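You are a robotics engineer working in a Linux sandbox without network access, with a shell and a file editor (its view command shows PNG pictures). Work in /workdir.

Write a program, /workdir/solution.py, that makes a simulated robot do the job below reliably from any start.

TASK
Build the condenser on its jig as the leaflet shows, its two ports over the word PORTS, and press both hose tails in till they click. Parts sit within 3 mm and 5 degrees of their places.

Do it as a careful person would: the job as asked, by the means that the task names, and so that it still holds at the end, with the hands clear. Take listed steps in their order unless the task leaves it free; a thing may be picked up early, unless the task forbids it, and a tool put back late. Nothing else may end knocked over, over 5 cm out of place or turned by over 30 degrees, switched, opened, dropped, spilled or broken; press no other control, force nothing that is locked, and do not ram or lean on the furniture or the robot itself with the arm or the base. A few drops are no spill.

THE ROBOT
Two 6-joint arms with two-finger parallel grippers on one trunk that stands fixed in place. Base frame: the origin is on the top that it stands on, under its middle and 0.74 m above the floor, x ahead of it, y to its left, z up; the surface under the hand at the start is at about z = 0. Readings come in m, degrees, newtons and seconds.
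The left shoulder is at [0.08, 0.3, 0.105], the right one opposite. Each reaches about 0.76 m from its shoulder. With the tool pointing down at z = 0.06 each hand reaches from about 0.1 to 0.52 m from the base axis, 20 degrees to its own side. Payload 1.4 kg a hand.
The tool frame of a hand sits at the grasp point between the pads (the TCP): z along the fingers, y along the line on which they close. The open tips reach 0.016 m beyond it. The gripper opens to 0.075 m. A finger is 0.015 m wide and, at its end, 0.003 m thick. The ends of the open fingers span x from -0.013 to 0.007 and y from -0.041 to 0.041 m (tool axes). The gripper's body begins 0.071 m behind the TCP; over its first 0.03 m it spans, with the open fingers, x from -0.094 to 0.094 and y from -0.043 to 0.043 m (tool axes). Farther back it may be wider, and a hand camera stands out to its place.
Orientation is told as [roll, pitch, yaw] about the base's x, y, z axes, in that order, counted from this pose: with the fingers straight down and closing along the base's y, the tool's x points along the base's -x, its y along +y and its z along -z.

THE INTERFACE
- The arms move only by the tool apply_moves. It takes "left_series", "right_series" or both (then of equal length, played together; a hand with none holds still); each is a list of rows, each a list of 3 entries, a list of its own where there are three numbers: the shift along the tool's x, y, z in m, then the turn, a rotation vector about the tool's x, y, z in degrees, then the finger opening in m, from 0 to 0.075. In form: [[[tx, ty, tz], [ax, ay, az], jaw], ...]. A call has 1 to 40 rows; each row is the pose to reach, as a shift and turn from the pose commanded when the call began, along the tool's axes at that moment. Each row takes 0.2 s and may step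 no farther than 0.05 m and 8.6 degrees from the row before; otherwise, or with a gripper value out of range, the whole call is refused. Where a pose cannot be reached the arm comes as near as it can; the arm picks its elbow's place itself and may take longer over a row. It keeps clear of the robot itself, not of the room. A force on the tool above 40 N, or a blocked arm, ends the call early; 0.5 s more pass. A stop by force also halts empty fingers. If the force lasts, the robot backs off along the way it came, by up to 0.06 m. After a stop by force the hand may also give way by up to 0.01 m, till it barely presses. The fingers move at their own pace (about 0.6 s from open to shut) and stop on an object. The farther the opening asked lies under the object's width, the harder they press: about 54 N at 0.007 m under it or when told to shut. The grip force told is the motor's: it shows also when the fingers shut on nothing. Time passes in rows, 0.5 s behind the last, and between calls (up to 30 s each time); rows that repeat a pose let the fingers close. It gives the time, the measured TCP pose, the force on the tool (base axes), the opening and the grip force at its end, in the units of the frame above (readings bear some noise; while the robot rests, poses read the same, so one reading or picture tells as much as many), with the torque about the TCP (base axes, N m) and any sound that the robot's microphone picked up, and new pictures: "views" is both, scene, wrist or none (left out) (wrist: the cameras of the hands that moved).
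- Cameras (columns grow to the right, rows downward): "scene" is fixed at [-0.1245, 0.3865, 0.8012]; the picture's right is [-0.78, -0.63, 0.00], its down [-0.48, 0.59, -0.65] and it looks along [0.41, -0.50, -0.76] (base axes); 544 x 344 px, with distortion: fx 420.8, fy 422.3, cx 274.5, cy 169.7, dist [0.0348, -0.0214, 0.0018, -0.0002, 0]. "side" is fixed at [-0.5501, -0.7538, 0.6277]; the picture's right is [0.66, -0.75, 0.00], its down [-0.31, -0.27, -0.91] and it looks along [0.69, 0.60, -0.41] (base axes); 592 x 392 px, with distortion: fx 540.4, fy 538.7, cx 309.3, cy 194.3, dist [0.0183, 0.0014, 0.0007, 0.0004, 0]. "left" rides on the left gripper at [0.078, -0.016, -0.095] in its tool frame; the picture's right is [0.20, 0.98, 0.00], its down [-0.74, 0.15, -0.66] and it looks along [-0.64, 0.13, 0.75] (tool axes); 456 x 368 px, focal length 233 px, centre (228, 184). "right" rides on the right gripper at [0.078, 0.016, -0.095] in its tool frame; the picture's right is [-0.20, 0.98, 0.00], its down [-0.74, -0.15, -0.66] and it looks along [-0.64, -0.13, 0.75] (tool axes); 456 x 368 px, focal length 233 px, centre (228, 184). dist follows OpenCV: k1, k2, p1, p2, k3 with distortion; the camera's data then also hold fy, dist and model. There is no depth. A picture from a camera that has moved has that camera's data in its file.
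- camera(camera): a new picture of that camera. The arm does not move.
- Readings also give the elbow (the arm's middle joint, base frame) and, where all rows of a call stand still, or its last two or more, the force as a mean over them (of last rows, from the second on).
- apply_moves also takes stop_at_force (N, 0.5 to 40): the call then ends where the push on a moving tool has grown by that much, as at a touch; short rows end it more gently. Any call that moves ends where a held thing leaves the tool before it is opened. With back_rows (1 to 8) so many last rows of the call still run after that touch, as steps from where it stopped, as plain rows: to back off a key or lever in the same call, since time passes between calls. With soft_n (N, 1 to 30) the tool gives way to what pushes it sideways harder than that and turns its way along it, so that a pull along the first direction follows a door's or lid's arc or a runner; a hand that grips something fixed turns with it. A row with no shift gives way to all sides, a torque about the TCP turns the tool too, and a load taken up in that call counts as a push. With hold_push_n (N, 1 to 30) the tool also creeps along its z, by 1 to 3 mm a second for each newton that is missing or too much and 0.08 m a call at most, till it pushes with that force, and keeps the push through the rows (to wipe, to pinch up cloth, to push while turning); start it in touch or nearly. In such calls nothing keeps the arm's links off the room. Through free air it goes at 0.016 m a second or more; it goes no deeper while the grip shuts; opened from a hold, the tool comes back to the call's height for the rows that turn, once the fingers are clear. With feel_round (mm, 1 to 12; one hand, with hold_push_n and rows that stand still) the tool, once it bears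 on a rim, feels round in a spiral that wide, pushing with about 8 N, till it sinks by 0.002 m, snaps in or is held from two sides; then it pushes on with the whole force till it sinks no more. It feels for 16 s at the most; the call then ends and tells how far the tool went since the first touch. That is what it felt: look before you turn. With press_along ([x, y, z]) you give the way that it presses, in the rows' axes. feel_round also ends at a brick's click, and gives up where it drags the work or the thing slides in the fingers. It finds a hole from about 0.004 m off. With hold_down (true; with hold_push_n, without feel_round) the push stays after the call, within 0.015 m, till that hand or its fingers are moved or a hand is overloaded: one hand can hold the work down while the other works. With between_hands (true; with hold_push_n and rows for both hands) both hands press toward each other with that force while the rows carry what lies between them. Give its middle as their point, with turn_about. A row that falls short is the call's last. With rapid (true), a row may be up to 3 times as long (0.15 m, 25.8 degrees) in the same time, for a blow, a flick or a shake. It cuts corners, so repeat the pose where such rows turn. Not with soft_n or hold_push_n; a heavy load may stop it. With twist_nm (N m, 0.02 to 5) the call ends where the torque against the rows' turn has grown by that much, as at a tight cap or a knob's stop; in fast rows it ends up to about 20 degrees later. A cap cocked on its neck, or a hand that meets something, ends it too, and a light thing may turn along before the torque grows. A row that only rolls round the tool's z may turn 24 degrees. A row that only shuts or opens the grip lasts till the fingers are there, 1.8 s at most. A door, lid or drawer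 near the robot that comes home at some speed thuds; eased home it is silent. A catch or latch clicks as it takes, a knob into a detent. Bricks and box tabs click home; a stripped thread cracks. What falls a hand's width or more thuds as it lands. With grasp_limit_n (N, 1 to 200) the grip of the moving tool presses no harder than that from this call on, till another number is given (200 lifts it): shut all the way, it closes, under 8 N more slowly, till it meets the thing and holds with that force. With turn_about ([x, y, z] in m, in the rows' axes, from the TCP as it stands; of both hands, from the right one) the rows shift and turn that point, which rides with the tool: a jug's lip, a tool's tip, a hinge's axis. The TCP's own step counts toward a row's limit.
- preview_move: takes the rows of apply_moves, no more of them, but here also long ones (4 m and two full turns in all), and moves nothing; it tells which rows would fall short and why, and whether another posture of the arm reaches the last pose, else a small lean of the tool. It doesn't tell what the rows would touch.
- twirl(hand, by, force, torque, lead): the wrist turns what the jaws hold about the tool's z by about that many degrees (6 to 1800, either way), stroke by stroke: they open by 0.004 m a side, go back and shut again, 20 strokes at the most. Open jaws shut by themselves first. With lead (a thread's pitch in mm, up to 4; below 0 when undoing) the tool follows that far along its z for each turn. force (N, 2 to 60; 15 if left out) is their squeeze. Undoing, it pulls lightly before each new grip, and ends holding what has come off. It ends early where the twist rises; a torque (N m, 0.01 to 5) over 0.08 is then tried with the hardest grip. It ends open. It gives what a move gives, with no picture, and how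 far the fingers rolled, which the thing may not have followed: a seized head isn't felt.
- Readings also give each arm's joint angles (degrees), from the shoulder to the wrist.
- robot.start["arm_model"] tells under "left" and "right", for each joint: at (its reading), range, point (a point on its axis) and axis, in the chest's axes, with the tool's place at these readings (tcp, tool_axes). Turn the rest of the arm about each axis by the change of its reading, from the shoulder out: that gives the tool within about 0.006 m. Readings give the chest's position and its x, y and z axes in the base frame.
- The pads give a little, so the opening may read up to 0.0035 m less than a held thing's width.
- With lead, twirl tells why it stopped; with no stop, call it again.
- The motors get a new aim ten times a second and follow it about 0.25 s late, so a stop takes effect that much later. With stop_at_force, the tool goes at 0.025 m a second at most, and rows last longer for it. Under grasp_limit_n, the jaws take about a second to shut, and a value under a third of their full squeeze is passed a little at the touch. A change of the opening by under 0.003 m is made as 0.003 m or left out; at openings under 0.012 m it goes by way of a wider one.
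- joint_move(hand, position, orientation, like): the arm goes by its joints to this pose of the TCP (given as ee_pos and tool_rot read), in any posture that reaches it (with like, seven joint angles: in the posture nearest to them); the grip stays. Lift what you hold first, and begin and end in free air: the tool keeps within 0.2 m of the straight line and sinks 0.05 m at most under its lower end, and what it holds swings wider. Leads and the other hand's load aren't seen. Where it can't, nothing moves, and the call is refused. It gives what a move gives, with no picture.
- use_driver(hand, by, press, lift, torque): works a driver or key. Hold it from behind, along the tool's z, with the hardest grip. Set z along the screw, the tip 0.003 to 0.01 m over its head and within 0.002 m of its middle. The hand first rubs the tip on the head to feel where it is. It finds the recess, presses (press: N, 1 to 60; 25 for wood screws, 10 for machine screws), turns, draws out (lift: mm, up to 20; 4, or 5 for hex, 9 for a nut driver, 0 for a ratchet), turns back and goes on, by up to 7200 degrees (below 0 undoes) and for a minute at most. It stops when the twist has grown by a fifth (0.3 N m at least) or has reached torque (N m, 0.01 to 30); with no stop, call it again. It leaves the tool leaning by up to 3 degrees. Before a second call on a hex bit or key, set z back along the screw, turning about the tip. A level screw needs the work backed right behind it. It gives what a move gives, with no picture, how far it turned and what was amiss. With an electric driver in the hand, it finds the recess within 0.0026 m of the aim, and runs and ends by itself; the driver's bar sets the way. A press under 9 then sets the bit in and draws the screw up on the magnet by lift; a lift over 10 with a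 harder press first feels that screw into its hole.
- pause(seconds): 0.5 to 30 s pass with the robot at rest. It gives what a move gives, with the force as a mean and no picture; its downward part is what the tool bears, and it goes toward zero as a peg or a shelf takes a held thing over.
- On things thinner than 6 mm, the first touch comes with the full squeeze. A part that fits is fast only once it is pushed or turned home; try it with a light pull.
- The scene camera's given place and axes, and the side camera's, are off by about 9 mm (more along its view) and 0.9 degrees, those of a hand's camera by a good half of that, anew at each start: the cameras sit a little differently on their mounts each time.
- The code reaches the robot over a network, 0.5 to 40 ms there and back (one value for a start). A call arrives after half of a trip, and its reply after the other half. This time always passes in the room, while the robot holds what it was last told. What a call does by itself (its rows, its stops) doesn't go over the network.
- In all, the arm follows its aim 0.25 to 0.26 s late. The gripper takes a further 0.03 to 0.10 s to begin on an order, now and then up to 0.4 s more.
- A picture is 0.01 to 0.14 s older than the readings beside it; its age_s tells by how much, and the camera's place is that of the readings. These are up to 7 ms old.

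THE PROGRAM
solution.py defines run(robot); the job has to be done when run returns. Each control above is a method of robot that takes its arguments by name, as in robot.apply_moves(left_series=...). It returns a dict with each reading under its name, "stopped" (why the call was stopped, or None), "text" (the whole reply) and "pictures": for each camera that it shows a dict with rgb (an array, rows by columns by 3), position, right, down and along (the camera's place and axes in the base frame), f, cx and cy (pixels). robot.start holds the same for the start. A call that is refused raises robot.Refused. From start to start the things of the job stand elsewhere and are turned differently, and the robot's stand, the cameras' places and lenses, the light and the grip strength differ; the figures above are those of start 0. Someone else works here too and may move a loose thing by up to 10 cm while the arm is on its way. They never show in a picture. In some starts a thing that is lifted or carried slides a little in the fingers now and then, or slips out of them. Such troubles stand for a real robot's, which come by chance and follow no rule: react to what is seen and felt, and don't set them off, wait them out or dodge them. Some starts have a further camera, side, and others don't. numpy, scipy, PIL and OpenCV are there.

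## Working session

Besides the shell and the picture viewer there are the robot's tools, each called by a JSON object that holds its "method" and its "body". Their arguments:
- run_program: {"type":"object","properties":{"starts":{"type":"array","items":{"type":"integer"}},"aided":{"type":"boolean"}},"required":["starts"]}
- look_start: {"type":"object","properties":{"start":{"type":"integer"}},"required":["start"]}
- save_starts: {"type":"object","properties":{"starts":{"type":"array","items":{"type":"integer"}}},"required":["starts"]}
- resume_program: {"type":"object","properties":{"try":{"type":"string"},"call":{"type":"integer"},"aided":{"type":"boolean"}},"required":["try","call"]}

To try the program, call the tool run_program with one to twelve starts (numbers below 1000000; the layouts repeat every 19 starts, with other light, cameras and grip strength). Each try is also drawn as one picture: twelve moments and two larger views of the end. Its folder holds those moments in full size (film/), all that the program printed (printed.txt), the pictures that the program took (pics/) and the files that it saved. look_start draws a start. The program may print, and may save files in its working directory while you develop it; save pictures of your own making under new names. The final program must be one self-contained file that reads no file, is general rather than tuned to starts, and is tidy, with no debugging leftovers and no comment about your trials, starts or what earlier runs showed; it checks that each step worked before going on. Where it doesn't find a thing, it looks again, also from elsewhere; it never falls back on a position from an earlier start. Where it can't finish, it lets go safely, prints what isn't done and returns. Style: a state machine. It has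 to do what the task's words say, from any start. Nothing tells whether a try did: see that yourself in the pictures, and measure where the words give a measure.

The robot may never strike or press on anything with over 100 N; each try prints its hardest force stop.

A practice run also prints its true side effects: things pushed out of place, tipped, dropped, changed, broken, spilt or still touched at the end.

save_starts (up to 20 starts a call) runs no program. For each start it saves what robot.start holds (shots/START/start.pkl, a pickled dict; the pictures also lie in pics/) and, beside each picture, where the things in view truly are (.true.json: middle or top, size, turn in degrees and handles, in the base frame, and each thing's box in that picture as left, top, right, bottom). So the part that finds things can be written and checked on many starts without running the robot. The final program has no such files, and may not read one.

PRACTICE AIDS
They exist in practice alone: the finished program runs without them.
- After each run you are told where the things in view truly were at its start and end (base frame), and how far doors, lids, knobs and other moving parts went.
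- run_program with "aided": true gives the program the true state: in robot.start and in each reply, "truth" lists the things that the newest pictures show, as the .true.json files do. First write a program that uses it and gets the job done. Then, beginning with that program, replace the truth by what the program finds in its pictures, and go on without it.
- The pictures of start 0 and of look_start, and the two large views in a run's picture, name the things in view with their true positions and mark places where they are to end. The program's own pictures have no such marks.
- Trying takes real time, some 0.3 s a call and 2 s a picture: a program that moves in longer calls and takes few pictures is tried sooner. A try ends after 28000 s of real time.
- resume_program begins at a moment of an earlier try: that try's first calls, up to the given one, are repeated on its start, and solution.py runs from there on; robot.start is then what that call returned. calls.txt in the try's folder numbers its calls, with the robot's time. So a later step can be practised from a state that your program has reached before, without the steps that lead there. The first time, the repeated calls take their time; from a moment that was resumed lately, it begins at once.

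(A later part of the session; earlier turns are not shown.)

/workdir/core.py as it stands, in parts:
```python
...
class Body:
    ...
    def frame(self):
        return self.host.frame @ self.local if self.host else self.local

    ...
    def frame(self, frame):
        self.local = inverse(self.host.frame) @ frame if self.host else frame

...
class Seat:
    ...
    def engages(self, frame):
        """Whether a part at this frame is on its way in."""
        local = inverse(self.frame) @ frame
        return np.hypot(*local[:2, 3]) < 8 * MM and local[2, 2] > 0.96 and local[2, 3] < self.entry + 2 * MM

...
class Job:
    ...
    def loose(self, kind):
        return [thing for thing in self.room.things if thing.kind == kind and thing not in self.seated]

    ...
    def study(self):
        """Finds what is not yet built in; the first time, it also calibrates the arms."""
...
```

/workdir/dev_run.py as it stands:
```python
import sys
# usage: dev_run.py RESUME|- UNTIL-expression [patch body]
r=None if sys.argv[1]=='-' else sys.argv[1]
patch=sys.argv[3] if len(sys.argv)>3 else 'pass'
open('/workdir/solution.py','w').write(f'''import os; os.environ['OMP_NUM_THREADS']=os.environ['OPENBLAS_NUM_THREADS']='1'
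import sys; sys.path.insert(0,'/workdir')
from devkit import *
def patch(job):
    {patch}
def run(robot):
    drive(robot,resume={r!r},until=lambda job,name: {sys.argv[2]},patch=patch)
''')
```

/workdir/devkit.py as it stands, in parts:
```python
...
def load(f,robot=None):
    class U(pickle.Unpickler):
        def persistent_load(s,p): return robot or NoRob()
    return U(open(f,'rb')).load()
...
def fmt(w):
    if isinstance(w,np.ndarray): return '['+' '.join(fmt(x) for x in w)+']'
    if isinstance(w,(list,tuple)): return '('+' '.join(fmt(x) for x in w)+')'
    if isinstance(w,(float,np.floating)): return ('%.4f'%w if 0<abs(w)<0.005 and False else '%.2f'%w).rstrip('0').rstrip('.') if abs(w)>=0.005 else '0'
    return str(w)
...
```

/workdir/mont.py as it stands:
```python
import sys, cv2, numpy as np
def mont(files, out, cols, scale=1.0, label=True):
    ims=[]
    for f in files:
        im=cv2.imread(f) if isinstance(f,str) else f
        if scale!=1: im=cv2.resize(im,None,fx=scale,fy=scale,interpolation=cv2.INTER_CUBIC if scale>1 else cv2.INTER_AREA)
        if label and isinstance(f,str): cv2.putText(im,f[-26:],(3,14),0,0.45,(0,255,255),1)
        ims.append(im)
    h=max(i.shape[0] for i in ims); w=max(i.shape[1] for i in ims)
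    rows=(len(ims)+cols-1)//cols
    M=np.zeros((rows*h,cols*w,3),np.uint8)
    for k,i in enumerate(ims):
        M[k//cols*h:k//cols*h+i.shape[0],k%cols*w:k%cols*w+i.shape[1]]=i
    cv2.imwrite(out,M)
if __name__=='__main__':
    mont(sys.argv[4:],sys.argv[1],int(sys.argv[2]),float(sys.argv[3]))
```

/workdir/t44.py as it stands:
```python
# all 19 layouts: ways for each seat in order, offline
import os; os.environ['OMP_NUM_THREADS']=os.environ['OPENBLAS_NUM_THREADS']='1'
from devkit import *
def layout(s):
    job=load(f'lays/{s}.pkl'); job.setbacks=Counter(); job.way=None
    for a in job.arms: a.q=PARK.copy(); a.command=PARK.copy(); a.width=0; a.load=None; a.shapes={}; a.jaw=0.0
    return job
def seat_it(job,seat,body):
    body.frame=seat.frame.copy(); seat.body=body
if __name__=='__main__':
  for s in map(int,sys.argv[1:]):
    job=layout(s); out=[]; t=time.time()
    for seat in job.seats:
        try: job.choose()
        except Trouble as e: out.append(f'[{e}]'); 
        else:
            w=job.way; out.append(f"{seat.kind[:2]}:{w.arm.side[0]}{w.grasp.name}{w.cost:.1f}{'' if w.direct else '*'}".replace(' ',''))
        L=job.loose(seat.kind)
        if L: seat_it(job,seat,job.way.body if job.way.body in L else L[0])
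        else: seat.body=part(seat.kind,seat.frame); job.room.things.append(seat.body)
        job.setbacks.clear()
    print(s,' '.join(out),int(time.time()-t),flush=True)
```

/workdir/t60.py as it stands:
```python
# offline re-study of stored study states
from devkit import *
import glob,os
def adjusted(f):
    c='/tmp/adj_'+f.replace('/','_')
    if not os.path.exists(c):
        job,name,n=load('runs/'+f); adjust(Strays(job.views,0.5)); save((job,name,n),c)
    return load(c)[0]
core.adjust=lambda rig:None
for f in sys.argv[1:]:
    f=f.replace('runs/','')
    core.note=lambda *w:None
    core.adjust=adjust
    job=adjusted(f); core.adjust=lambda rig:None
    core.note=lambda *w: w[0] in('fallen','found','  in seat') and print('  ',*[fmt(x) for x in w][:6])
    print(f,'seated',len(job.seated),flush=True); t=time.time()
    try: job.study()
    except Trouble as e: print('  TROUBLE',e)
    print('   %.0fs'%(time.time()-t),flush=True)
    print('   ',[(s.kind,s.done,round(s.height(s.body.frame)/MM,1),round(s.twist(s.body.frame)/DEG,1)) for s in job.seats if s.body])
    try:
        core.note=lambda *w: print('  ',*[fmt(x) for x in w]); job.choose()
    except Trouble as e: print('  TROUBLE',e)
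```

```bash
cd /workdir && cat src/p8_plan.py
```

```text
# -------------------------------------------------------- grasps and seats

AZIMUTHS = np.arange(0, 360, 10) * DEG
# Steps of azimuth after which a part looks the same.
PERIODS = {"tube": 1, "collar": 9, "jacket": 36, "cone": 1, "tail": 1}
BACK = mm(0, 25, 50)      # how far the hand stands back on its way to or from a grasp
LIFT = mm(20, 45)
HOVER = 17 * MM           # over a seat's entry
HOME = 4.5 * MM           # a part that is seen less high over its seat is past all rims
ASKEW = 8 * DEG           # a jacket that is turned less is set right by its hose tails
RELEASE = 10 * MM         # how much wider than a part the fingers open in its seat


class Grasp:
    """The tool's poses round a part's axis, in the part's frame, and the part's width there."""

    def __init__(self, width, height, lean, depth=0.0, cost=0.0):
        self.width, self.cost = width * MM, cost
        self.opening = min(self.width + 24 * MM, OPEN)
        self.tools = pose(height * MM * EZ) @ spin(AZIMUTHS) @ lean @ pose(-depth * MM * EZ)


def leaning(width, height, tilt, depth=0.0, cost=0.0):
    return Grasp(width, height, pointing(0, tilt * DEG), depth, cost)


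def shallow(width, height, tilt, past, cost=0.0):
    """A grasp of a thin part that lies: the fingertips go only so far past its axis."""
    depth = 16 - (past - 4.5 * abs(np.cos(tilt * DEG))) / abs(np.sin(tilt * DEG))
    return leaning(width, height, tilt, depth, cost)


GRASPS = {
    "tube": [leaning(16, 110, tilt, cost=abs(tilt - 25) / 20) for tilt in (15, 25, 35, 45, 55)]
    + [leaning(16, 110, tilt, cost=1.5) for tilt in (-25, -45)]
    + [shallow(16, 108, tilt, 5, 3) for tilt in (58, 66, 78, 90, -48, -60, -75)]
    + [shallow(16, height, tilt, 5, 4) for height in (60, 95) for tilt in (75, 110, -60)],
    "collar": [leaning(58, height, tilt, cost=abs(tilt + 32) / 40)
               for height, tilt in ((23, -38), (22, -33), (20, -26), (20, 0), (20, 20), (20, 35))]
    + [leaning(58, 22, tilt, depth, 2) for tilt, depth in ((-45, 5), (-52, 5), (55, 0), (65, 0))]
    + [leaning(58, 15.5, 90, cost=3)],
    "jacket": [leaning(54, height, tilt, cost=abs(tilt - 40) / 30 + (height - 80) / 50)
               for height in (80, 94) for tilt in (20, 30, 40, 50, 60)]
    + [leaning(54, 53, tilt, cost=2) for tilt in (-50, -60, 68, 90)]
    + [leaning(54, 99, tilt, cost=3) for tilt in (-45, -60, -75, 75, 90)],
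    "cone": [leaning(24, 64, tilt, cost=abs(abs(tilt) - 30) / 30) for tilt in (10, 20, 30, 40, 50, -30, -45)]
    + [shallow(24, 59, tilt, 8, 2) for tilt in (-50, -65, -80, 60, 75, 85, 105)]
    + [leaning(54, 11, tilt, cost=3) for tilt in (90, 115, 145, -145)],
    "tail": [shallow(width, height, tilt, 6.5, (width < 20) * 1.0) for width, height in ((22, 7), (12, 25))
             for tilt in (-48, -55, -65, -78, -90, -105, -120, -128, 55, 65, 78, 90, 105, 120)]
    + [Grasp(47, 12, pointing(0, 90 * DEG, roll * DEG), 9.5, 2) for roll in (-90, 90)],
}


class Seat:
    """Where a part belongs.  It comes in along its own -z: it is clear of everything above
    the entry's height and may catch on a rim at each gate's.  Where the hand has no room,
    it is let go from one of the falls."""

    def __init__(self, name, kind, frame, entry, gates, falls=(0,), host=None):
        self.name, self.kind, self.plan, self.host = name, kind, frame, host
        self.entry, self.gates, self.falls = entry * MM, mm(*gates), mm(*falls)
        self.keyed = PERIODS[kind] == len(AZIMUTHS)      # only one turn is right, though any fits
        self.body = None      # the part, once it is in
        self.clicked = False

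    @property
    def frame(self):
        """A seat on the part of another seat, its host, moves with that part."""
        if self.host and self.host.body:
            return self.host.body.frame @ inverse(self.host.plan) @ self.plan
        return self.plan

    def above(self, heights):
        return self.frame @ pose(np.multiply.outer(heights, EZ))

    def height(self, frame):
        return (frame[:3, 3] - self.frame[:3, 3]) @ self.frame[:3, 2]

    def engages(self, frame):
        """Whether a part at this frame is on its way in."""
        local = inverse(self.frame) @ frame
        return np.hypot(*local[:2, 3]) < 8 * MM and local[2, 2] > 0.96 and local[2, 3] < self.entry + 2 * MM

    def holds(self, frame):
        """Whether a part at this frame is home.  A hose tail is so once it has clicked."""
        askew = self.keyed and abs(self.twist(frame)) > ASKEW
        return self.engages(frame) and not askew and (self.clicked if self.host else self.height(frame) < HOME)

    @property
    def done(self):
        return self.body is not None and self.holds(self.body.frame)

    def receive(self, body, like):
        """Notes that a part is home, turned like a frame."""
        body.host = self.host and self.host.body
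        body.frame = self.like(like, 0.0) if self.keyed else self.nearest(like, 0.0)

    def angle(self, frame):
        local = self.frame[:3, :3].T @ frame[:3, :3]
        return np.arctan2(local[1, 0] - local[0, 1], local[0, 0] + local[1, 1])

    def twist(self, frame):
        """How far a part at this frame is turned about the seat's axis from where it is right."""
        period = PERIODS[self.kind]
        return (period > 1) * wrap(self.angle(frame), period * AZIMUTHS[1])

    def like(self, frame, height):
        """The pose at a height over the seat that is turned like a frame."""
        return self.above(height) @ spin(self.angle(frame))

    def nearest(self, frame, height):
        """The right pose at a height over the seat that is turned most like a frame."""
        return self.like(frame, height) @ spin(-self.twist(frame))


def seats_on(jig):
    """The leaflet's steps, in their order."""
    def at(x, y, z):
        return jig.frame @ pose((x, y, z * MM))

    jacket = Seat("the jacket", "jacket", at(0, 0, 29), 113, [113, 14])
    return ([Seat("a tube", "tube", at(x, y, 22), 60, [60], range(0, 31, 6)) for x, y in PINS]
            + [Seat("the lower collar", "collar", at(0, 0, 12), 130, [116], range(0, 31, 6)), jacket]
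            + [Seat(f"the {name} hose tail", "tail", jacket.plan @ port @ pose(47 * MM * EZ), 11.3, [11.3], host=jacket)
               for name, port in zip(("lower", "upper"), PORTS)]
            + [Seat("the upper collar", "collar", at(0, 0, 121), 21, [14, 8]),
               Seat("the cone", "cone", at(0, 0, 138), 14, [14])])


def strain(room, arm, tools, opening, ignore=()):
    """How tight each row of poses is for an arm, in reach and in room; infinite where it won't do."""
    q = arm.solve(tools)
    slack = arm.chain.slack(q).min(1)
    able = slack > 2 * DEG
    cost = np.full(len(tools), np.inf)
    if able.any():
        found = room.clearances(arm, q[able].reshape(-1, 6), opening, ignore=ignore)
        found = found.reshape(able.sum(), tools.shape[1], -1).min(1)
        tight = np.exp((3 * MM - np.maximum(found, 0)) / (4 * MM)).sum(1) + np.exp((4 - slack[able] / DEG) / 4)
        cost[able] = np.where(found.min(1) > 2 * MM, tight, np.inf)
    return cost


def backed(tools, distances=BACK):
    return tools[..., None, :, :] @ pose(np.multiply.outer(-distances, EZ))


def lifted(tools):
    return pose(np.outer(LIFT, EZ)) @ tools[:, None]


def taking(room, arm, body, frame, grasp):
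    """The cost of taking a body, as it stands in a frame, with a grasp from each azimuth."""
    tools = frame @ grasp.tools
    cost = np.full(len(tools), np.inf)
    able = carry(tools, arm.shape(grasp.opening)[1])[..., 2].min(1) > 2 * MM
    if able.any():
        cost[able] = strain(room, arm, backed(tools[able]), grasp.opening)
        able = np.isfinite(cost)
    if able.any():
        cost[able] += 0.3 * strain(room, arm, tools[able, None], grasp.width + 8 * MM)
        cost[able] += 0.3 * strain(room, arm, lifted(tools[able]), grasp.width, [body])
    return cost


def placing(room, arm, seat, tools, width, ignore):
    """The cost of seating a part that is held in these ways, and from what height it is let go."""
    heights = np.linspace(seat.falls[-1], seat.entry + HOVER, 5)[1:]
    way_in = strain(room, arm, seat.above(heights) @ tools[:, None], width + RELEASE, ignore)
    costs = np.full((len(seat.falls), len(tools)), np.inf)
    able = np.isfinite(way_in)
    for k, fall in reversed(list(enumerate(seat.falls))):
        if able.any():
            lowest = seat.above(fall) @ tools[able, None]
            costs[k, able] = strain(room, arm, lowest, width + RELEASE, ignore) + fall / (15 * MM)
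            able = np.isfinite(costs[k])
    return 0.5 * way_in + costs.min(0), seat.falls[::-1][costs[::-1].argmin(0)]


class Way:
    """An arm and a grasp that bring a body into a seat, or else only pick it up."""

    def __init__(self, cost, arm, body, flip, grasp, tool, seat, direct):
        self.cost, self.arm, self.body, self.flip, self.grasp, self.tool = cost, arm, body, flip, grasp, tool
        self.seat, self.direct = seat, direct
        self.fall, self.correction, self.tries = 0.0, np.eye(4), 0


def ways(room, bodies, seat, direct=True):
    """The best way with each arm and grasp for each of these bodies, the easiest first."""
    found, period = [], PERIODS[seat.kind]
    stands = [(body, np.eye(4)) for body in bodies]
    stands += [(body, FLIPS[body.kind]) for body in bodies if body.kind in FLIPS and not seat.engages(body.frame)]
    for arm, grasp in itertools.product(room.arms, GRASPS[seat.kind]):
        places = placing(room, arm, seat, grasp.tools, grasp.width, bodies)[0] if direct else 0 * AZIMUTHS
        places = np.resize(places.reshape(-1, period).min(0), len(AZIMUTHS))
        for body, flip in stands if np.isfinite(places).any() else ():
            costs = grasp.cost + taking(room, arm, body, body.frame @ flip, grasp) + places
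            found.append(Way(costs.min(), arm, body, flip, grasp, grasp.tools[costs.argmin()], seat, direct))
    return sorted((way for way in found if way.cost < np.inf), key=lambda way: way.cost)


def resting_places(room, arm, slope, fall):
    """Some free places on the table for the part that an arm holds, easy ones first.

    It is to rest there at a slope, and be let go from a fall."""
    chance, own, count = room.chance, arm.load.at(np.eye(4)), 6000
    rolls = chance.choice(ROLLS[own.kind], count) * DEG
    frames = spin(chance.uniform(0, 2 * np.pi, count)) @ spin(slope * DEG, EY) @ spin(rolls)
    frames[:, :2, 3] = chance.uniform((0.1, -0.45), (0.44, 0.4), (count, 2))
    frames[:, 2, 3] = -(frames[:, 2, :3] @ own.skin().T).min(1)
    tools = shifted(frames, fall * EZ) @ inverse(arm.load.frame)
    able = np.flatnonzero((arm.chain.slack(arm.solve(tools)) > 5 * DEG) & (np.abs(tools[:, 2, 1]) < 0.3))[:600]
    if len(able):
        able = able[gaps(room.pole + room.feet + room.things, carry(frames[able], own.skin())).min(1) > 30 * MM][:150]
    costs = strain(room, arm, np.concatenate([backed(tools[able]), lifted(tools[able])], 1), arm.width + RELEASE)
    order = np.argsort(costs + 0.5 * chance.uniform(size=len(costs)))
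    return [own.at(frames[able[k]]) for k in order[:20] if costs[k] < np.inf]


def lookouts(room, arm, points, mate, blockers, liking):
    """Joint angles from which an arm's camera sees some points well, the best first.

    The other arm will stand at the q's in mate; liking rates the lines of sight."""
    middle = points.mean(0)
    q, eyes = vantages(arm, middle, (0.14, 0.19, 0.25, 0.32))
    q, eyes = np.r_[q, [arm.q]], np.r_[eyes, [arm.tool @ arm.mount]]
    sight = middle - eyes[:, :3, 3]
    local = carry(inverse(eyes), points)
    x, y = np.moveaxis(local[..., :2] / np.maximum(local[..., 2:], 1 * MM), -1, 0)
    framed = (np.abs(x) < 0.85) & (np.abs(y) < 0.68) & (y < 1.6 * np.abs(x) - 0.2)
    cost = (np.linalg.norm(sight, axis=1) / 0.15 - liking(unit(sight)) + 6 * (1 - framed.mean(1))
            + np.maximum(q[:, 2] - 135 * DEG, 0) * 3 + 0.5 * travel(q, arm.q))
    cost[-1] -= 0.3
    found = []
    for batch in np.array_split(np.argsort(cost), len(cost) // 60 + 1):
        while found and found[0][0] < cost[batch[0]]:
            yield q[heapq.heappop(found)[1]]
        for k, clear in zip(batch, room.clearances(arm, q[batch], 0.0, mate=mate)):
            if clear.min() > MARGIN - 5 * MM:
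                rays = points - eyes[k, :3, 3]
                reach = np.min([body.hit(eyes[k, :3, 3], unit(rays)) for body in blockers], axis=0)
                hidden = np.mean(reach < np.linalg.norm(rays, axis=1) - 2 * MM)
                tight = 0.4 * np.exp(2 - clear.min() / (10 * MM)) + 3 * max(CRUISE - clear[0], 0)
                heapq.heappush(found, (cost[k] + 4 * hidden + tight, k))
    yield from (q[k] for _, k in sorted(found))
```

```bash
cd /workdir && (python3 t60.py runs/034_start47/st/0498_study.pkl 2>&1 | tail -8 | cut -c1-400) ; python3 - <<'E'
from devkit import *
job,name,n=load('runs/034_start47/st/0064_study.pkl')
core.note=lambda *w: w[0] in('  ports','standing','found') and print('  ',*[fmt(x) for x in w][:6])
job.study()
j=job.loose('jacket')[0]; print(j.place, np.degrees(np.arctan2(j.frame[1,0],j.frame[0,0])))
E
```

```text
034_start47/st/0498_study.pkl seated 6
     in seat ((0.45 0) (0.41 0) (0.41 1) (0.11 17) (0 31))
     in seat ((0.32 0) (0.26 2) (0.25 2) (0.14 14) (0.04 27))
   found ((board 0.66) (cone 0.64) (collar 0.45) (tail 0.46) (tail 0.43))
   18s
    [('tube', np.True_, np.float64(0.0), np.float64(0.0)), ('tube', np.True_, np.float64(0.0), np.float64(-0.0)), ('tube', np.True_, np.float64(0.0), np.float64(0.0)), ('tube', np.True_, np.float64(0.0), np.float64(0.0)), ('collar', np.True_, np.float64(0.0), np.float64(0.0)), ('jacket', False, np.float64(0.5), np.float64(33.4))]
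   the jacket left (80 40) 1.6 True
   standing leaflet (0.38 0.1 0.1)
   standing board (0.52)
     ports 0.03 0.34 13.91 (0.34 0.33 0.32 0.28 0.07 0.03 0.02 0.01)
   standing jacket (0.47 0.06)
   standing cone (0.5 0.14 0.09)
   standing collar (0.39 0.39 0.39 0.35 0.33 0.33)
   standing tail (0.37 0.34 0.23 0.22)
   standing jig (0.36 0.09)
   found ((board 0.65) (tube 0.53) (tube 0.5) (tube 0.48) (tube 0.47) (jacket 0.58) (cone 0.62) (collar 0.48) (collar 0.46) (tail 0.45) (tail 0.43) (jig 0.43))
[ 0.37 -0.28  0.  ] -133.1395278322505
```

```bash
cd /workdir && python3 t44.py 0 6 8 2>&1 | cut -c1-300
```

```text
Traceback (most recent call last):
  File "/workdir/t44.py", line 17, in <module>
    w=job.way; out.append(f"{seat.kind[:2]}:{w.arm.side[0]}{w.grasp.name}{w.cost:.1f}{'' if w.direct else '*'}".replace(' ',''))
                                                            ^^^^^^^^^^^^
AttributeError: 'Grasp' object has no attribute 'name'
```

```bash
cd /workdir && sed -i 's/{w.grasp.name}/{core.GRASP_NAME(w)}/' t44.py && (python3 t44.py 0 6 > /tmp/a1 2>&1 & python3 t44.py 8 9 > /tmp/a2 2>&1; wait; cat /tmp/a1 /tmp/a2 | cut -c1-400)
```

```text
0 tu:l(110,25)0.4 tu:r(110,25)1.1 tu:r(110,35)2.3 tu:r(110,35)3.4 co:l(22,-33)4.3 ja:r(80,40)1.1 ta:l(19,120)6.1 ta:r(9,78)1.5 [there is no way to take the lower hose tail] [there is no way to take the lower hose tail] 30
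6 tu:r(110,35)0.8 tu:r(110,45)1.9 tu:r(110,55)3.5 tu:l(110,45)4.5 co:r(22,-33)3.7 ja:r(80,40)0.8 ta:r(12,65)3.8 ta:l(12,65)1.5 [there is no way to take the lower hose tail] [there is no way to take the lower hose tail] 21
8 tu:l(110,35)0.8 tu:r(110,35)1.4 tu:r(110,35)2.4 tu:r(110,45)4.0 co:r(22,-33)3.6 ja:r(80,40)0.8 ta:r(9,-78)5.6 ta:l(13,55)1.4 [there is no way to take the lower hose tail] [there is no way to take the lower hose tail] 31
9 tu:r(110,35)0.9 tu:r(110,45)1.9 tu:r(110,55)3.5 tu:r(110,55)4.3 co:r(22,-33)3.3 ja:r(80,40)0.8 ta:r(9,-78)2.6 ta:l(33,-48)1.6 [there is no way to take the lower hose tail] [there is no way to take the lower hose tail] 22
```

```bash
cd /workdir && sed -i 's/    body.frame=seat.frame.copy(); seat.body=body/    body.frame=seat.frame.copy(); seat.body=body; seat.clicked=bool(seat.host); body.host=seat.host and seat.host.body/' t44.py && (python3 t44.py 0 6 > /tmp/a1 2>&1 & python3 t44.py 8 9 > /tmp/a2 2>&1; wait; cat /tmp/a1 /tmp/a2 | cut -c1-400); cp -r src src_035; python3 dev_run.py - "False"; cat solution.py
```

```text
0 tu:l(110,25)0.4 tu:r(110,25)1.1 tu:r(110,35)2.3 tu:r(110,35)3.4 co:l(22,-33)4.3 ja:r(80,40)1.1 ta:l(19,120)6.1 ta:l(9,78)0.9 [there is no way to take the lower hose tail] [there is no way to take the lower hose tail] 23
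6 tu:r(110,35)0.8 tu:r(110,45)1.9 tu:r(110,55)3.5 tu:l(110,45)4.5 co:r(22,-33)3.7 ja:r(80,40)0.8 ta:r(12,65)3.8 ta:l(12,65)0.8 [there is no way to take the lower hose tail] [there is no way to take the lower hose tail] 16
8 tu:l(110,35)0.8 tu:r(110,35)1.4 tu:r(110,35)2.4 tu:r(110,45)4.0 co:r(22,-33)3.6 ja:r(80,40)0.8 ta:r(9,-78)5.6 ta:l(12,65)0.8 [there is no way to take the lower hose tail] [there is no way to take the lower hose tail] 23
9 tu:r(110,35)0.9 tu:r(110,45)1.9 tu:r(110,55)3.5 tu:r(110,55)4.3 co:r(22,-33)3.3 ja:r(80,40)0.8 ta:r(9,-78)2.6 ta:l(12,65)0.8 [there is no way to take the lower hose tail] [there is no way to take the lower hose tail] 17
import os; os.environ['OMP_NUM_THREADS']=os.environ['OPENBLAS_NUM_THREADS']='1'
import sys; sys.path.insert(0,'/workdir')
from devkit import *
def patch(job):
    pass
def run(robot):
    drive(robot,resume=None,until=lambda job,name: False,patch=patch)
```

```bash
cd /workdir && cat t44.py | sed -n 4,10p; python3 - <<'E'
from t44 import *
job=layout(6)
for s in job.seats:
    L=job.loose(s.kind); seat_it(job,s,L[0]); print(s.name,s.done,s.host is not None,s.clicked,s.engages(s.body.frame),s.keyed, s.entry)
E
```

```text
def layout(s):
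    job=load(f'lays/{s}.pkl'); job.setbacks=Counter(); job.way=None
    for a in job.arms: a.q=PARK.copy(); a.command=PARK.copy(); a.width=0; a.load=None; a.shapes={}; a.jaw=0.0
    return job
def seat_it(job,seat,body):
    body.frame=seat.frame.copy(); seat.body=body; seat.clicked=bool(seat.host); body.host=seat.host and seat.host.body
if __name__=='__main__':
a tube True False False True False 0.06
a tube True False False True False 0.06
a tube True False False True False 0.06
a tube True False False True False 0.06
the lower collar True False False True False 0.13
the jacket True False False True True 0.113
the lower hose tail False True True False False 0.011300000000000001
the upper hose tail False True True False False 0.011300000000000001
the upper collar True False False True False 0.021
the cone True False False True False 0.014
```

```bash
cd /workdir && sed -i 's/    body.frame=seat.frame.copy(); seat.body=body; seat.clicked=bool(seat.host); body.host=seat.host and seat.host.body/    seat.clicked=bool(seat.host); body.host=seat.host and seat.host.body; body.frame=seat.frame.copy(); seat.body=body/' t44.py && (python3 t44.py 0 6 > /tmp/a1 2>&1 & python3 t44.py 8 9 > /tmp/a2 2>&1; wait; cat /tmp/a1 /tmp/a2 | cut -c1-400)
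```

```text
0 tu:l(110,25)0.4 tu:r(110,25)1.1 tu:r(110,35)2.3 tu:r(110,35)3.4 co:l(22,-33)4.3 ja:r(80,40)1.1 ta:l(19,120)6.1 ta:r(1,-120)1.9* co:r(22,-33)2.8 co:r(64,30)0.4 23
6 tu:r(110,35)0.8 tu:r(110,45)1.9 tu:r(110,55)3.5 tu:l(110,45)4.5 co:r(22,-33)3.7 ja:r(80,40)0.8 ta:r(12,65)3.8 ta:r(9,-78)2.4 co:r(22,-33)2.4 co:r(64,30)0.4 12
8 tu:l(110,35)0.8 tu:r(110,35)1.4 tu:r(110,35)2.4 tu:r(110,45)4.0 co:r(22,-33)3.6 ja:r(80,40)0.8 ta:r(9,-78)5.6 ta:r(7,-90)1.8* co:r(20,20)3.8 co:r(64,30)0.4 19
9 tu:r(110,35)0.9 tu:r(110,45)1.9 tu:r(110,55)3.5 tu:r(110,55)4.3 co:r(22,-33)3.3 ja:r(80,40)0.8 ta:r(9,-78)2.6 ta:r(9,-78)2.4 co:r(22,-33)2.3 co:r(64,30)0.4 13
```

{"method": "run_program", "body": {"starts": [55,56,57,58,59,60,61,62,63,64,65,66]}}

```text
start 55: the program ran to its end; ended at 1960 s after 880 calls; force stops 0; side effects: none; picture: runs/035_start55/film.png
truly, at the start (base frame, m): vapour tube middle [0.419, 0.275, 0.076], turned -109.0 degrees; vapour tube middle [0.403, 0.23, 0.076], turned -109.0 degrees; vapour tube middle [0.387, 0.184, 0.076], turned -109.0 degrees; vapour tube middle [0.372, 0.139, 0.076], turned -109.0 degrees; drilled collar middle [0.214, 0.141, 0.016], turned -177.0 degrees; drilled collar middle [0.209, 0.223, 0.016], turned -180.0 degrees; water jacket middle [0.401, -0.177, 0.053], turned -75.0 degrees; copper cone middle [0.092, -0.03, 0.033], turned 169.0 degrees; brass hose tail middle [0.143, -0.218, 0.01], turned 16.0 degrees; brass hose tail middle [0.248, -0.249, 0.01], turned 22.0 degrees; peg board middle [0.395, 0.207, 0.021], turned -109.0 degrees; leaflet middle [0.586, -0.083, 0.133], turned -92.0 degrees
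truly, at the end (base frame, m): vapour tube middle [0.28, -0.06, 0.082], turned 145.0 degrees; vapour tube middle [0.28, -0.04, 0.082], turned -146.0 degrees; vapour tube middle [0.3, -0.04, 0.082], turned -90.0 degrees; vapour tube middle [0.301, -0.06, 0.082], turned -169.0 degrees; drilled collar middle [0.29, -0.05, 0.028], turned -180.0 degrees; drilled collar middle [0.29, -0.05, 0.137], turned 179.0 degrees; water jacket middle [0.281, -0.05, 0.082], turned -89.0 degrees; copper cone middle [0.29, -0.05, 0.171], turned 140.0 degrees; brass hose tail middle [0.232, -0.051, 0.057], turned 91.0 degrees; brass hose tail middle [0.232, -0.051, 0.107], turned 91.0 degrees; peg board middle [0.395, 0.207, 0.021], turned -109.0 degrees; leaflet middle [0.586, -0.083, 0.133], turned -92.0 degrees
calls 880 seated 10 wall 2831

start 56: the program ran to its end; ended at 1154 s after 599 calls; force stops 0; side effects: none; picture: runs/035_start56/film.png
truly, at the start (base frame, m): vapour tube middle [0.354, 0.264, 0.076], turned -84.0 degrees; vapour tube middle [0.359, 0.217, 0.076], turned -84.0 degrees; vapour tube middle [0.365, 0.169, 0.076], turned -84.0 degrees; vapour tube middle [0.37, 0.121, 0.076], turned -84.0 degrees; drilled collar middle [0.489, 0.204, 0.016], turned -60.0 degrees; drilled collar middle [0.182, 0.374, 0.016], turned -37.0 degrees; water jacket middle [0.351, -0.17, 0.053], turned -45.0 degrees; copper cone middle [0.175, -0.061, 0.033], turned -51.0 degrees; brass hose tail middle [0.251, -0.141, 0.01], turned -10.0 degrees; brass hose tail middle [0.266, -0.287, 0.01], turned 14.0 degrees; peg board middle [0.362, 0.193, 0.021], turned -84.0 degrees; leaflet middle [0.559, -0.081, 0.133], turned -91.0 degrees
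truly, at the end (base frame, m): vapour tube middle [0.33, 0.01, 0.082], turned -102.0 degrees; vapour tube middle [0.351, 0.01, 0.082], turned -56.0 degrees; vapour tube middle [0.35, -0.01, 0.082], turned -20.0 degrees; vapour tube middle [0.33, -0.01, 0.082], turned -56.0 degrees; drilled collar middle [0.34, 0.0, 0.028], turned -90.0 degrees; drilled collar middle [0.341, 0.0, 0.137], turned 179.0 degrees; water jacket middle [0.331, 0.0, 0.082], turned -89.0 degrees; copper cone middle [0.341, 0.0, 0.171], turned -21.0 degrees; brass hose tail middle [0.282, -0.001, 0.057], turned 91.0 degrees; brass hose tail middle [0.282, -0.001, 0.107], turned 91.0 degrees; peg board middle [0.362, 0.193, 0.021], turned -83.0 degrees; leaflet middle [0.559, -0.081, 0.133], turned -91.0 degrees
calls 599 seated 10 wall 1877

start 57: the program ran to its end; ended at 1149 s after 577 calls; force stops 0; side effects: none; picture: runs/035_start57/film.png
truly, at the start (base frame, m): vapour tube middle [0.326, 0.166, 0.076], turned -77.0 degrees; vapour tube middle [0.337, 0.119, 0.076], turned -77.0 degrees; vapour tube middle [0.348, 0.072, 0.076], turned -77.0 degrees; vapour tube middle [0.359, 0.026, 0.076], turned -77.0 degrees; drilled collar middle [0.373, -0.068, 0.016], turned 119.0 degrees; drilled collar middle [0.098, 0.101, 0.016], turned -172.0 degrees; water jacket middle [0.286, -0.241, 0.053], turned -86.0 degrees; copper cone middle [0.106, -0.096, 0.033], turned 105.0 degrees; brass hose tail middle [0.154, -0.169, 0.01], turned 27.0 degrees; brass hose tail middle [0.165, -0.301, 0.01], turned -33.0 degrees; peg board middle [0.342, 0.096, 0.021], turned -77.0 degrees; leaflet middle [0.551, -0.027, 0.133], turned -90.0 degrees
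truly, at the end (base frame, m): vapour tube middle [0.23, -0.04, 0.082], turned -11.0 degrees; vapour tube middle [0.25, -0.04, 0.082], turned -89.0 degrees; vapour tube middle [0.251, -0.06, 0.082], turned -146.0 degrees; vapour tube middle [0.23, -0.06, 0.082], turned -78.0 degrees; drilled collar middle [0.24, -0.05, 0.137], turned 2.0 degrees; drilled collar middle [0.24, -0.05, 0.028], turned 0.0 degrees; water jacket middle [0.231, -0.05, 0.082], turned -90.0 degrees; copper cone middle [0.24, -0.05, 0.171], turned 112.0 degrees; brass hose tail middle [0.182, -0.05, 0.057], turned -90.0 degrees; brass hose tail middle [0.182, -0.05, 0.107], turned 90.0 degrees; peg board middle [0.342, 0.095, 0.021], turned -77.0 degrees; leaflet middle [0.551, -0.027, 0.133], turned -90.0 degrees
calls 577 seated 10 wall 1911

start 58: the program ran to its end; ended at 1533 s after 743 calls; force stops 0; side effects: none; picture: runs/035_start58/film.png
truly, at the start (base frame, m): vapour tube middle [0.294, 0.161, 0.076], turned -98.0 degrees; vapour tube middle [0.288, 0.114, 0.076], turned -98.0 degrees; vapour tube middle [0.281, 0.066, 0.076], turned -98.0 degrees; vapour tube middle [0.274, 0.019, 0.076], turned -98.0 degrees; drilled collar middle [0.476, 0.252, 0.016], turned -44.0 degrees; drilled collar middle [0.472, 0.142, 0.016], turned -154.0 degrees; water jacket middle [0.446, -0.202, 0.053], turned -90.0 degrees; copper cone middle [0.342, -0.245, 0.033], turned -156.0 degrees; brass hose tail middle [0.245, -0.168, 0.01], turned 29.0 degrees; brass hose tail middle [0.17, -0.34, 0.01], turned -21.0 degrees; peg board middle [0.284, 0.09, 0.021], turned -98.0 degrees; leaflet middle [0.642, -0.052, 0.133], turned -86.0 degrees
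truly, at the end (base frame, m): vapour tube middle [0.33, -0.09, 0.082], turned -75.0 degrees; vapour tube middle [0.35, -0.09, 0.082], turned -90.0 degrees; vapour tube middle [0.35, -0.11, 0.082], turned 178.0 degrees; vapour tube middle [0.33, -0.11, 0.082], turned -147.0 degrees; drilled collar middle [0.34, -0.1, 0.028], turned -90.0 degrees; drilled collar middle [0.34, -0.1, 0.137], turned 179.0 degrees; water jacket middle [0.331, -0.1, 0.082], turned -90.0 degrees; copper cone middle [0.34, -0.1, 0.171], turned -167.0 degrees; brass hose tail middle [0.282, -0.1, 0.057], turned 90.0 degrees; brass hose tail middle [0.282, -0.1, 0.107], turned -90.0 degrees; peg board middle [0.284, 0.089, 0.021], turned -98.0 degrees; leaflet middle [0.642, -0.052, 0.133], turned -86.0 degrees
calls 743 seated 10 wall 2304

start 59: the program ran to its end; ended at 1446 s after 720 calls; force stops 0; side effects: none; picture: runs/035_start59/film.png
truly, at the start (base frame, m): vapour tube middle [0.37, 0.259, 0.076], turned -75.0 degrees; vapour tube middle [0.382, 0.213, 0.076], turned -75.0 degrees; vapour tube middle [0.395, 0.166, 0.076], turned -75.0 degrees; vapour tube middle [0.407, 0.12, 0.076], turned -75.0 degrees; drilled collar middle [0.211, 0.226, 0.016], turned -50.0 degrees; drilled collar middle [0.249, 0.025, 0.016], turned -39.0 degrees; water jacket middle [0.361, -0.25, 0.053], turned -82.0 degrees; copper cone middle [0.182, -0.237, 0.033], turned -19.0 degrees; brass hose tail middle [0.267, -0.215, 0.01], turned 17.0 degrees; brass hose tail middle [0.344, -0.326, 0.01], turned 9.0 degrees; peg board middle [0.388, 0.19, 0.021], turned -75.0 degrees; leaflet middle [0.608, -0.094, 0.133], turned -104.0 degrees
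truly, at the end (base frame, m): vapour tube middle [0.33, -0.11, 0.082], turned -77.0 degrees; vapour tube middle [0.33, -0.09, 0.082], turned -34.0 degrees; vapour tube middle [0.351, -0.09, 0.082], turned -101.0 degrees; vapour tube middle [0.351, -0.11, 0.082], turned -142.0 degrees; drilled collar middle [0.341, -0.1, 0.137], turned -90.0 degrees; drilled collar middle [0.341, -0.1, 0.028], turned 180.0 degrees; water jacket middle [0.331, -0.1, 0.082], turned -90.0 degrees; copper cone middle [0.341, -0.1, 0.171], turned 31.0 degrees; brass hose tail middle [0.282, -0.1, 0.107], turned 90.0 degrees; brass hose tail middle [0.282, -0.1, 0.057], turned -89.0 degrees; peg board middle [0.387, 0.188, 0.021], turned -75.0 degrees; leaflet middle [0.608, -0.094, 0.133], turned -104.0 degrees
calls 720 seated 10 wall 2210

start 60: the program ran to its end; ended at 1360 s after 657 calls; force stops 0; side effects: none; picture: runs/035_start60/film.png
truly, at the start (base frame, m): vapour tube middle [0.426, 0.138, 0.076], turned -73.0 degrees; vapour tube middle [0.441, 0.092, 0.076], turned -73.0 degrees; vapour tube middle [0.455, 0.046, 0.076], turned -73.0 degrees; vapour tube middle [0.469, 0.001, 0.076], turned -73.0 degrees; drilled collar middle [0.181, -0.091, 0.016], turned -143.0 degrees; drilled collar middle [0.327, 0.176, 0.016], turned 79.0 degrees; water jacket middle [0.412, -0.306, 0.053], turned -28.0 degrees; copper cone middle [0.579, -0.504, 0.033], turned 34.0 degrees; brass hose tail middle [0.227, -0.202, 0.01], turned 31.0 degrees; brass hose tail middle [0.317, -0.411, 0.01], turned 12.0 degrees; peg board middle [0.448, 0.069, 0.021], turned -73.0 degrees; leaflet middle [0.649, -0.173, 0.133], turned -85.0 degrees
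truly, at the end (base frame, m): vapour tube middle [0.33, -0.14, 0.082], turned -34.0 degrees; vapour tube middle [0.351, -0.14, 0.082], turned -34.0 degrees; vapour tube middle [0.35, -0.16, 0.082], turned -163.0 degrees; vapour tube middle [0.33, -0.16, 0.082], turned -124.0 degrees; drilled collar middle [0.34, -0.15, 0.028], turned 0.0 degrees; drilled collar middle [0.34, -0.15, 0.137], turned 177.0 degrees; water jacket middle [0.331, -0.15, 0.082], turned -90.0 degrees; copper cone middle [0.34, -0.15, 0.171], turned 83.0 degrees; brass hose tail middle [0.282, -0.15, 0.107], turned 90.0 degrees; brass hose tail middle [0.282, -0.15, 0.057], turned 90.0 degrees; leaflet middle [0.649, -0.173, 0.133], turned -85.0 degrees; peg board middle [0.447, 0.069, 0.021], turned -73.0 degrees
calls 657 seated 10 wall 2084

start 61: the program ran to its end; ended at 1220 s after 612 calls; force stops 0; side effects: none; picture: runs/035_start61/film.png
truly, at the start (base frame, m): vapour tube middle [0.399, 0.256, 0.076], turned -78.0 degrees; vapour tube middle [0.409, 0.209, 0.076], turned -78.0 degrees; vapour tube middle [0.418, 0.162, 0.076], turned -78.0 degrees; vapour tube middle [0.428, 0.115, 0.076], turned -78.0 degrees; drilled collar middle [0.142, -0.192, 0.016], turned 42.0 degrees; drilled collar middle [0.456, -0.001, 0.016], turned 42.0 degrees; water jacket middle [0.411, -0.234, 0.053], turned -66.0 degrees; copper cone middle [0.32, -0.449, 0.033], turned 140.0 degrees; brass hose tail middle [0.262, -0.242, 0.01], turned -8.0 degrees; brass hose tail middle [0.179, -0.347, 0.01], turned -1.0 degrees; peg board middle [0.414, 0.186, 0.021], turned -78.0 degrees; leaflet middle [0.647, -0.196, 0.133], turned -88.0 degrees
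truly, at the end (base frame, m): vapour tube middle [0.33, -0.11, 0.082], turned -79.0 degrees; vapour tube middle [0.33, -0.09, 0.082], turned -34.0 degrees; vapour tube middle [0.351, -0.09, 0.082], turned -78.0 degrees; vapour tube middle [0.35, -0.11, 0.082], turned -159.0 degrees; drilled collar middle [0.341, -0.1, 0.137], turned 91.0 degrees; drilled collar middle [0.34, -0.1, 0.028], turned -90.0 degrees; water jacket middle [0.331, -0.1, 0.082], turned -91.0 degrees; copper cone middle [0.341, -0.1, 0.171], turned -140.0 degrees; brass hose tail middle [0.282, -0.099, 0.057], turned 89.0 degrees; brass hose tail middle [0.282, -0.099, 0.107], turned -91.0 degrees; peg board middle [0.412, 0.185, 0.021], turned -78.0 degrees; leaflet middle [0.647, -0.196, 0.133], turned -88.0 degrees
calls 612 seated 10 wall 1975

start 62: the program ran to its end; ended at 1190 s after 613 calls; force stops 0; side effects: none; picture: runs/035_start62/film.png
truly, at the start (base frame, m): vapour tube middle [0.413, 0.195, 0.076], turned -68.0 degrees; vapour tube middle [0.43, 0.151, 0.076], turned -68.0 degrees; vapour tube middle [0.448, 0.106, 0.076], turned -68.0 degrees; vapour tube middle [0.466, 0.061, 0.076], turned -68.0 degrees; drilled collar middle [0.165, 0.037, 0.016], turned 76.0 degrees; drilled collar middle [0.274, 0.157, 0.016], turned 137.0 degrees; water jacket middle [0.381, -0.29, 0.053], turned -50.0 degrees; copper cone middle [0.181, -0.066, 0.033], turned 44.0 degrees; brass hose tail middle [0.255, -0.21, 0.01], turned 24.0 degrees; brass hose tail middle [0.264, -0.277, 0.01], turned 10.0 degrees; peg board middle [0.439, 0.128, 0.021], turned -68.0 degrees; leaflet middle [0.637, -0.105, 0.133], turned -85.0 degrees
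truly, at the end (base frame, m): vapour tube middle [0.33, -0.11, 0.082], turned -71.0 degrees; vapour tube middle [0.33, -0.09, 0.082], turned -11.0 degrees; vapour tube middle [0.35, -0.09, 0.082], turned -79.0 degrees; vapour tube middle [0.351, -0.11, 0.082], turned -117.0 degrees; drilled collar middle [0.34, -0.1, 0.028], turned 0.0 degrees; drilled collar middle [0.34, -0.1, 0.137], turned 93.0 degrees; water jacket middle [0.331, -0.1, 0.082], turned -90.0 degrees; copper cone middle [0.34, -0.1, 0.171], turned -3.0 degrees; brass hose tail middle [0.282, -0.1, 0.057], turned 90.0 degrees; brass hose tail middle [0.282, -0.1, 0.107], turned 89.0 degrees; peg board middle [0.439, 0.128, 0.021], turned -68.0 degrees; leaflet middle [0.637, -0.105, 0.133], turned -85.0 degrees
calls 613 seated 10 wall 1954

start 63: the program ran to its end; ended at 1242 s after 618 calls; force stops 0; side effects: none; picture: runs/035_start63/film.png
truly, at the start (base frame, m): vapour tube middle [0.494, 0.166, 0.076], turned -119.0 degrees; vapour tube middle [0.471, 0.124, 0.076], turned -119.0 degrees; vapour tube middle [0.448, 0.083, 0.076], turned -119.0 degrees; vapour tube middle [0.424, 0.041, 0.076], turned -119.0 degrees; drilled collar middle [0.309, -0.01, 0.016], turned 31.0 degrees; drilled collar middle [0.216, 0.187, 0.016], turned 76.0 degrees; water jacket middle [0.348, -0.32, 0.053], turned -39.0 degrees; copper cone middle [0.231, -0.232, 0.033], turned 99.0 degrees; brass hose tail middle [0.231, -0.31, 0.01], turned 40.0 degrees; brass hose tail middle [0.254, -0.404, 0.01], turned -10.0 degrees; peg board middle [0.459, 0.103, 0.021], turned -119.0 degrees; leaflet middle [0.652, -0.165, 0.133], turned -89.0 degrees
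truly, at the end (base frame, m): vapour tube middle [0.33, -0.14, 0.082], turned -146.0 degrees; vapour tube middle [0.35, -0.14, 0.082], turned -124.0 degrees; vapour tube middle [0.35, -0.16, 0.082], turned 179.0 degrees; vapour tube middle [0.33, -0.16, 0.082], turned -146.0 degrees; drilled collar middle [0.34, -0.15, 0.137], turned 4.0 degrees; drilled collar middle [0.34, -0.15, 0.028], turned -90.0 degrees; water jacket middle [0.33, -0.15, 0.082], turned -89.0 degrees; copper cone middle [0.34, -0.15, 0.171], turned 139.0 degrees; brass hose tail middle [0.282, -0.152, 0.057], turned -89.0 degrees; brass hose tail middle [0.282, -0.152, 0.107], turned 91.0 degrees; peg board middle [0.459, 0.103, 0.021], turned -119.0 degrees; leaflet middle [0.652, -0.165, 0.133], turned -89.0 degrees
calls 618 seated 10 wall 2078

start 64: the program ran to its end; ended at 1618 s after 784 calls; force stops 0; side effects: none; picture: runs/035_start64/film.png
truly, at the start (base frame, m): vapour tube middle [0.462, 0.196, 0.076], turned -89.0 degrees; vapour tube middle [0.462, 0.148, 0.076], turned -89.0 degrees; vapour tube middle [0.463, 0.1, 0.076], turned -89.0 degrees; vapour tube middle [0.464, 0.052, 0.076], turned -89.0 degrees; drilled collar middle [0.455, 0.289, 0.016], turned -161.0 degrees; drilled collar middle [0.245, 0.15, 0.016], turned 115.0 degrees; water jacket middle [0.432, -0.305, 0.053], turned -45.0 degrees; copper cone middle [0.167, -0.072, 0.033], turned 63.0 degrees; brass hose tail middle [0.191, -0.194, 0.01], turned 5.0 degrees; brass hose tail middle [0.151, -0.245, 0.01], turned -4.0 degrees; peg board middle [0.463, 0.124, 0.021], turned -89.0 degrees; leaflet middle [0.633, -0.237, 0.133], turned -91.0 degrees
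truly, at the end (base frame, m): vapour tube middle [0.33, -0.11, 0.082], turned -87.0 degrees; vapour tube middle [0.33, -0.09, 0.082], turned -34.0 degrees; vapour tube middle [0.35, -0.09, 0.082], turned -89.0 degrees; vapour tube middle [0.351, -0.11, 0.082], turned -148.0 degrees; drilled collar middle [0.341, -0.1, 0.137], turned 1.0 degrees; drilled collar middle [0.34, -0.1, 0.028], turned 90.0 degrees; water jacket middle [0.33, -0.1, 0.082], turned -91.0 degrees; copper cone middle [0.341, -0.101, 0.171], turned 42.0 degrees; brass hose tail middle [0.282, -0.099, 0.057], turned 89.0 degrees; brass hose tail middle [0.282, -0.099, 0.107], turned -91.0 degrees; leaflet middle [0.633, -0.237, 0.133], turned -91.0 degrees; peg board middle [0.461, 0.122, 0.021], turned -89.0 degrees
calls 784 seated 10 wall 2525

start 65: the program ran to its end; ended at 1421 s after 682 calls; force stops 0; side effects: none; picture: runs/035_start65/film.png
truly, at the start (base frame, m): vapour tube middle [0.321, 0.214, 0.076], turned -54.0 degrees; vapour tube middle [0.349, 0.175, 0.076], turned -54.0 degrees; vapour tube middle [0.378, 0.136, 0.076], turned -54.0 degrees; vapour tube middle [0.406, 0.098, 0.076], turned -54.0 degrees; drilled collar middle [0.206, -0.091, 0.016], turned -35.0 degrees; drilled collar middle [0.458, 0.003, 0.016], turned 167.0 degrees; water jacket middle [0.366, -0.284, 0.053], turned -44.0 degrees; copper cone middle [0.468, -0.143, 0.033], turned -61.0 degrees; brass hose tail middle [0.243, -0.228, 0.01], turned 21.0 degrees; brass hose tail middle [0.21, -0.351, 0.01], turned 26.0 degrees; peg board middle [0.364, 0.156, 0.021], turned -54.0 degrees; leaflet middle [0.647, -0.149, 0.133], turned -88.0 degrees
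truly, at the end (base frame, m): vapour tube middle [0.33, -0.11, 0.082], turned -56.0 degrees; vapour tube middle [0.33, -0.09, 0.082], turned -11.0 degrees; vapour tube middle [0.351, -0.09, 0.082], turned -34.0 degrees; vapour tube middle [0.35, -0.11, 0.082], turned -141.0 degrees; drilled collar middle [0.341, -0.1, 0.028], turned 0.0 degrees; drilled collar middle [0.341, -0.1, 0.137], turned 90.0 degrees; water jacket middle [0.331, -0.1, 0.082], turned -89.0 degrees; copper cone middle [0.34, -0.1, 0.171], turned -62.0 degrees; brass hose tail middle [0.282, -0.101, 0.107], turned -89.0 degrees; brass hose tail middle [0.282, -0.101, 0.057], turned -89.0 degrees; peg board middle [0.363, 0.155, 0.021], turned -54.0 degrees; leaflet middle [0.647, -0.149, 0.133], turned -88.0 degrees
calls 682 seated 10 wall 2336

start 66: the program ran to its end; ended at 1157 s after 608 calls; force stops 0; side effects: none; picture: runs/035_start66/film.png
truly, at the start (base frame, m): vapour tube middle [0.45, 0.204, 0.076], turned -94.0 degrees; vapour tube middle [0.447, 0.156, 0.076], turned -94.0 degrees; vapour tube middle [0.444, 0.108, 0.076], turned -94.0 degrees; vapour tube middle [0.441, 0.06, 0.076], turned -94.0 degrees; drilled collar middle [0.089, 0.102, 0.016], turned -50.0 degrees; drilled collar middle [0.216, 0.089, 0.016], turned -36.0 degrees; water jacket middle [0.352, -0.283, 0.053], turned -42.0 degrees; copper cone middle [0.432, -0.401, 0.033], turned 174.0 degrees; brass hose tail middle [0.262, -0.248, 0.01], turned 17.0 degrees; brass hose tail middle [0.264, -0.375, 0.01], turned -1.0 degrees; peg board middle [0.445, 0.132, 0.021], turned -94.0 degrees; leaflet middle [0.618, 0.023, 0.133], turned -97.0 degrees
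truly, at the end (base frame, m): vapour tube middle [0.33, -0.09, 0.082], turned -54.0 degrees; vapour tube middle [0.351, -0.09, 0.082], turned -101.0 degrees; vapour tube middle [0.351, -0.11, 0.082], turned -168.0 degrees; vapour tube middle [0.33, -0.11, 0.082], turned -123.0 degrees; drilled collar middle [0.341, -0.1, 0.137], turned -90.0 degrees; drilled collar middle [0.34, -0.1, 0.028], turned -90.0 degrees; water jacket middle [0.33, -0.1, 0.082], turned -89.0 degrees; copper cone middle [0.34, -0.1, 0.171], turned -137.0 degrees; brass hose tail middle [0.282, -0.101, 0.107], turned 91.0 degrees; brass hose tail middle [0.282, -0.101, 0.057], turned 91.0 degrees; peg board middle [0.443, 0.132, 0.021], turned -94.0 degrees; leaflet middle [0.618, 0.023, 0.133], turned -97.0 degrees
calls 608 seated 10 wall 2000
```

```bash
cd /workdir; cat ov.sh; ./ov.sh 035 2>&1 | cut -c1-260 | head -70; ls runs/035_start63 | head -20
```

```text
#!/bin/bash
# overview of a batch
for d in runs/$1_*; do echo "== ${d#runs/}: $(grep -E '^\*\*|!!|Error|put down' $d/log.txt | sed 's/\*\* trouble: //; s/the commanded.*//; s/!! injected //' | cut -c1-90 | tr '\n' ';')  aside: $(grep aside $d/log.txt | awk '{printf "%s ",$2}') push: $(grep -E 'push.*True' $d/log.txt | awk '{printf "%s ",$2}') moved $(grep -c MOVED $d/log.txt)"; done
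== 035_start55:   put down [0.21 0.24 0] [0 0 1] 2.93 0;the collar has slipped out of the fingers;  put down [0.27 -0.43 0] [0 0 1] 2.89 0;  put down [0.26 -0.4 0.01] [-0.78 -0.62 0] 2.26 0;the collar has slipped out of the fingers;the upper collar is not foun
== 035_start56:   aside: 1.24 0.7 0.22 0.61  push: 24 21  moved 1
== 035_start57:   put down [0.3 -0.33 0.01] [-0.02 1 0] 1.71 0;  aside: -0.38 0.17 0.12  push: 24 24  moved 2
== 035_start58:   put down [0.2 -0.16 0.01] [-0.74 0.68 0] 1.83 0;the cone has slipped out of the fingers;!! drive 630 None time_s: 1268.2 left_ee_pos: [0.3248, -0.2676, 0.0785] left_tool_rot: [-7;the left arm was stopped;  aside: 1.37 0.39 -0.52 -0.38  push: 
== 035_start59: the collar is not where it was;  put down [0.15 0.05 0] [0 0 1] 3.01 0;  aside: -0.19 0.51 0.05  push: 24 24  moved 3
== 035_start60: the right hand is held back;  put down [0.17 0.15 0.01] [0.55 0.83 0] 1.73 0.01;  aside: 1.15 0.07 -1.77 -0.38 0.08  push: 24 24  moved 1
== 035_start61:   put down [0.34 0.03 0.01] [0.8 -0.6 0] 1.87 0;  aside: 0.89 0.46 -0.78 -0.6  push: 24 24  moved 2
== 035_start62:   put down [0.44 -0.41 0.01] [-0.47 0.88 0] 1.86 0;  aside: 0.75 0.19 -0.33  push: 24 27  moved 2
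== 035_start63:   aside: -1.9 -0.53 0.8 1.46  push: 24 24  moved 1
== 035_start64:   put down [0.29 0.07 0.01] [0.98 -0.18 0] 1.79 0;the left arm cannot reach;the left arm cannot reach;  put down [0.27 0.17 0] [0 0 1] 1.65 0;  aside: 0.67 -1.22 -0.92 -0.01 -1  push: 24 24  moved 0
== 035_start65:   put down [0.2 0.08 0.01] [-0.93 0.36 0] 1.85 0;  put down [0.18 0.02 0.01] [-0.98 -0.21 0] 1.76 0;  aside: -0.16 0.11 0.76  push: 21 24  moved 0
== 035_start66:   aside: 0.57 1.06 0.52 1.05  push: 21 24  moved 2
calls.pkl
calls.txt
film
film.png
fit
log.txt
pics
printed.txt
solution.py
st
```

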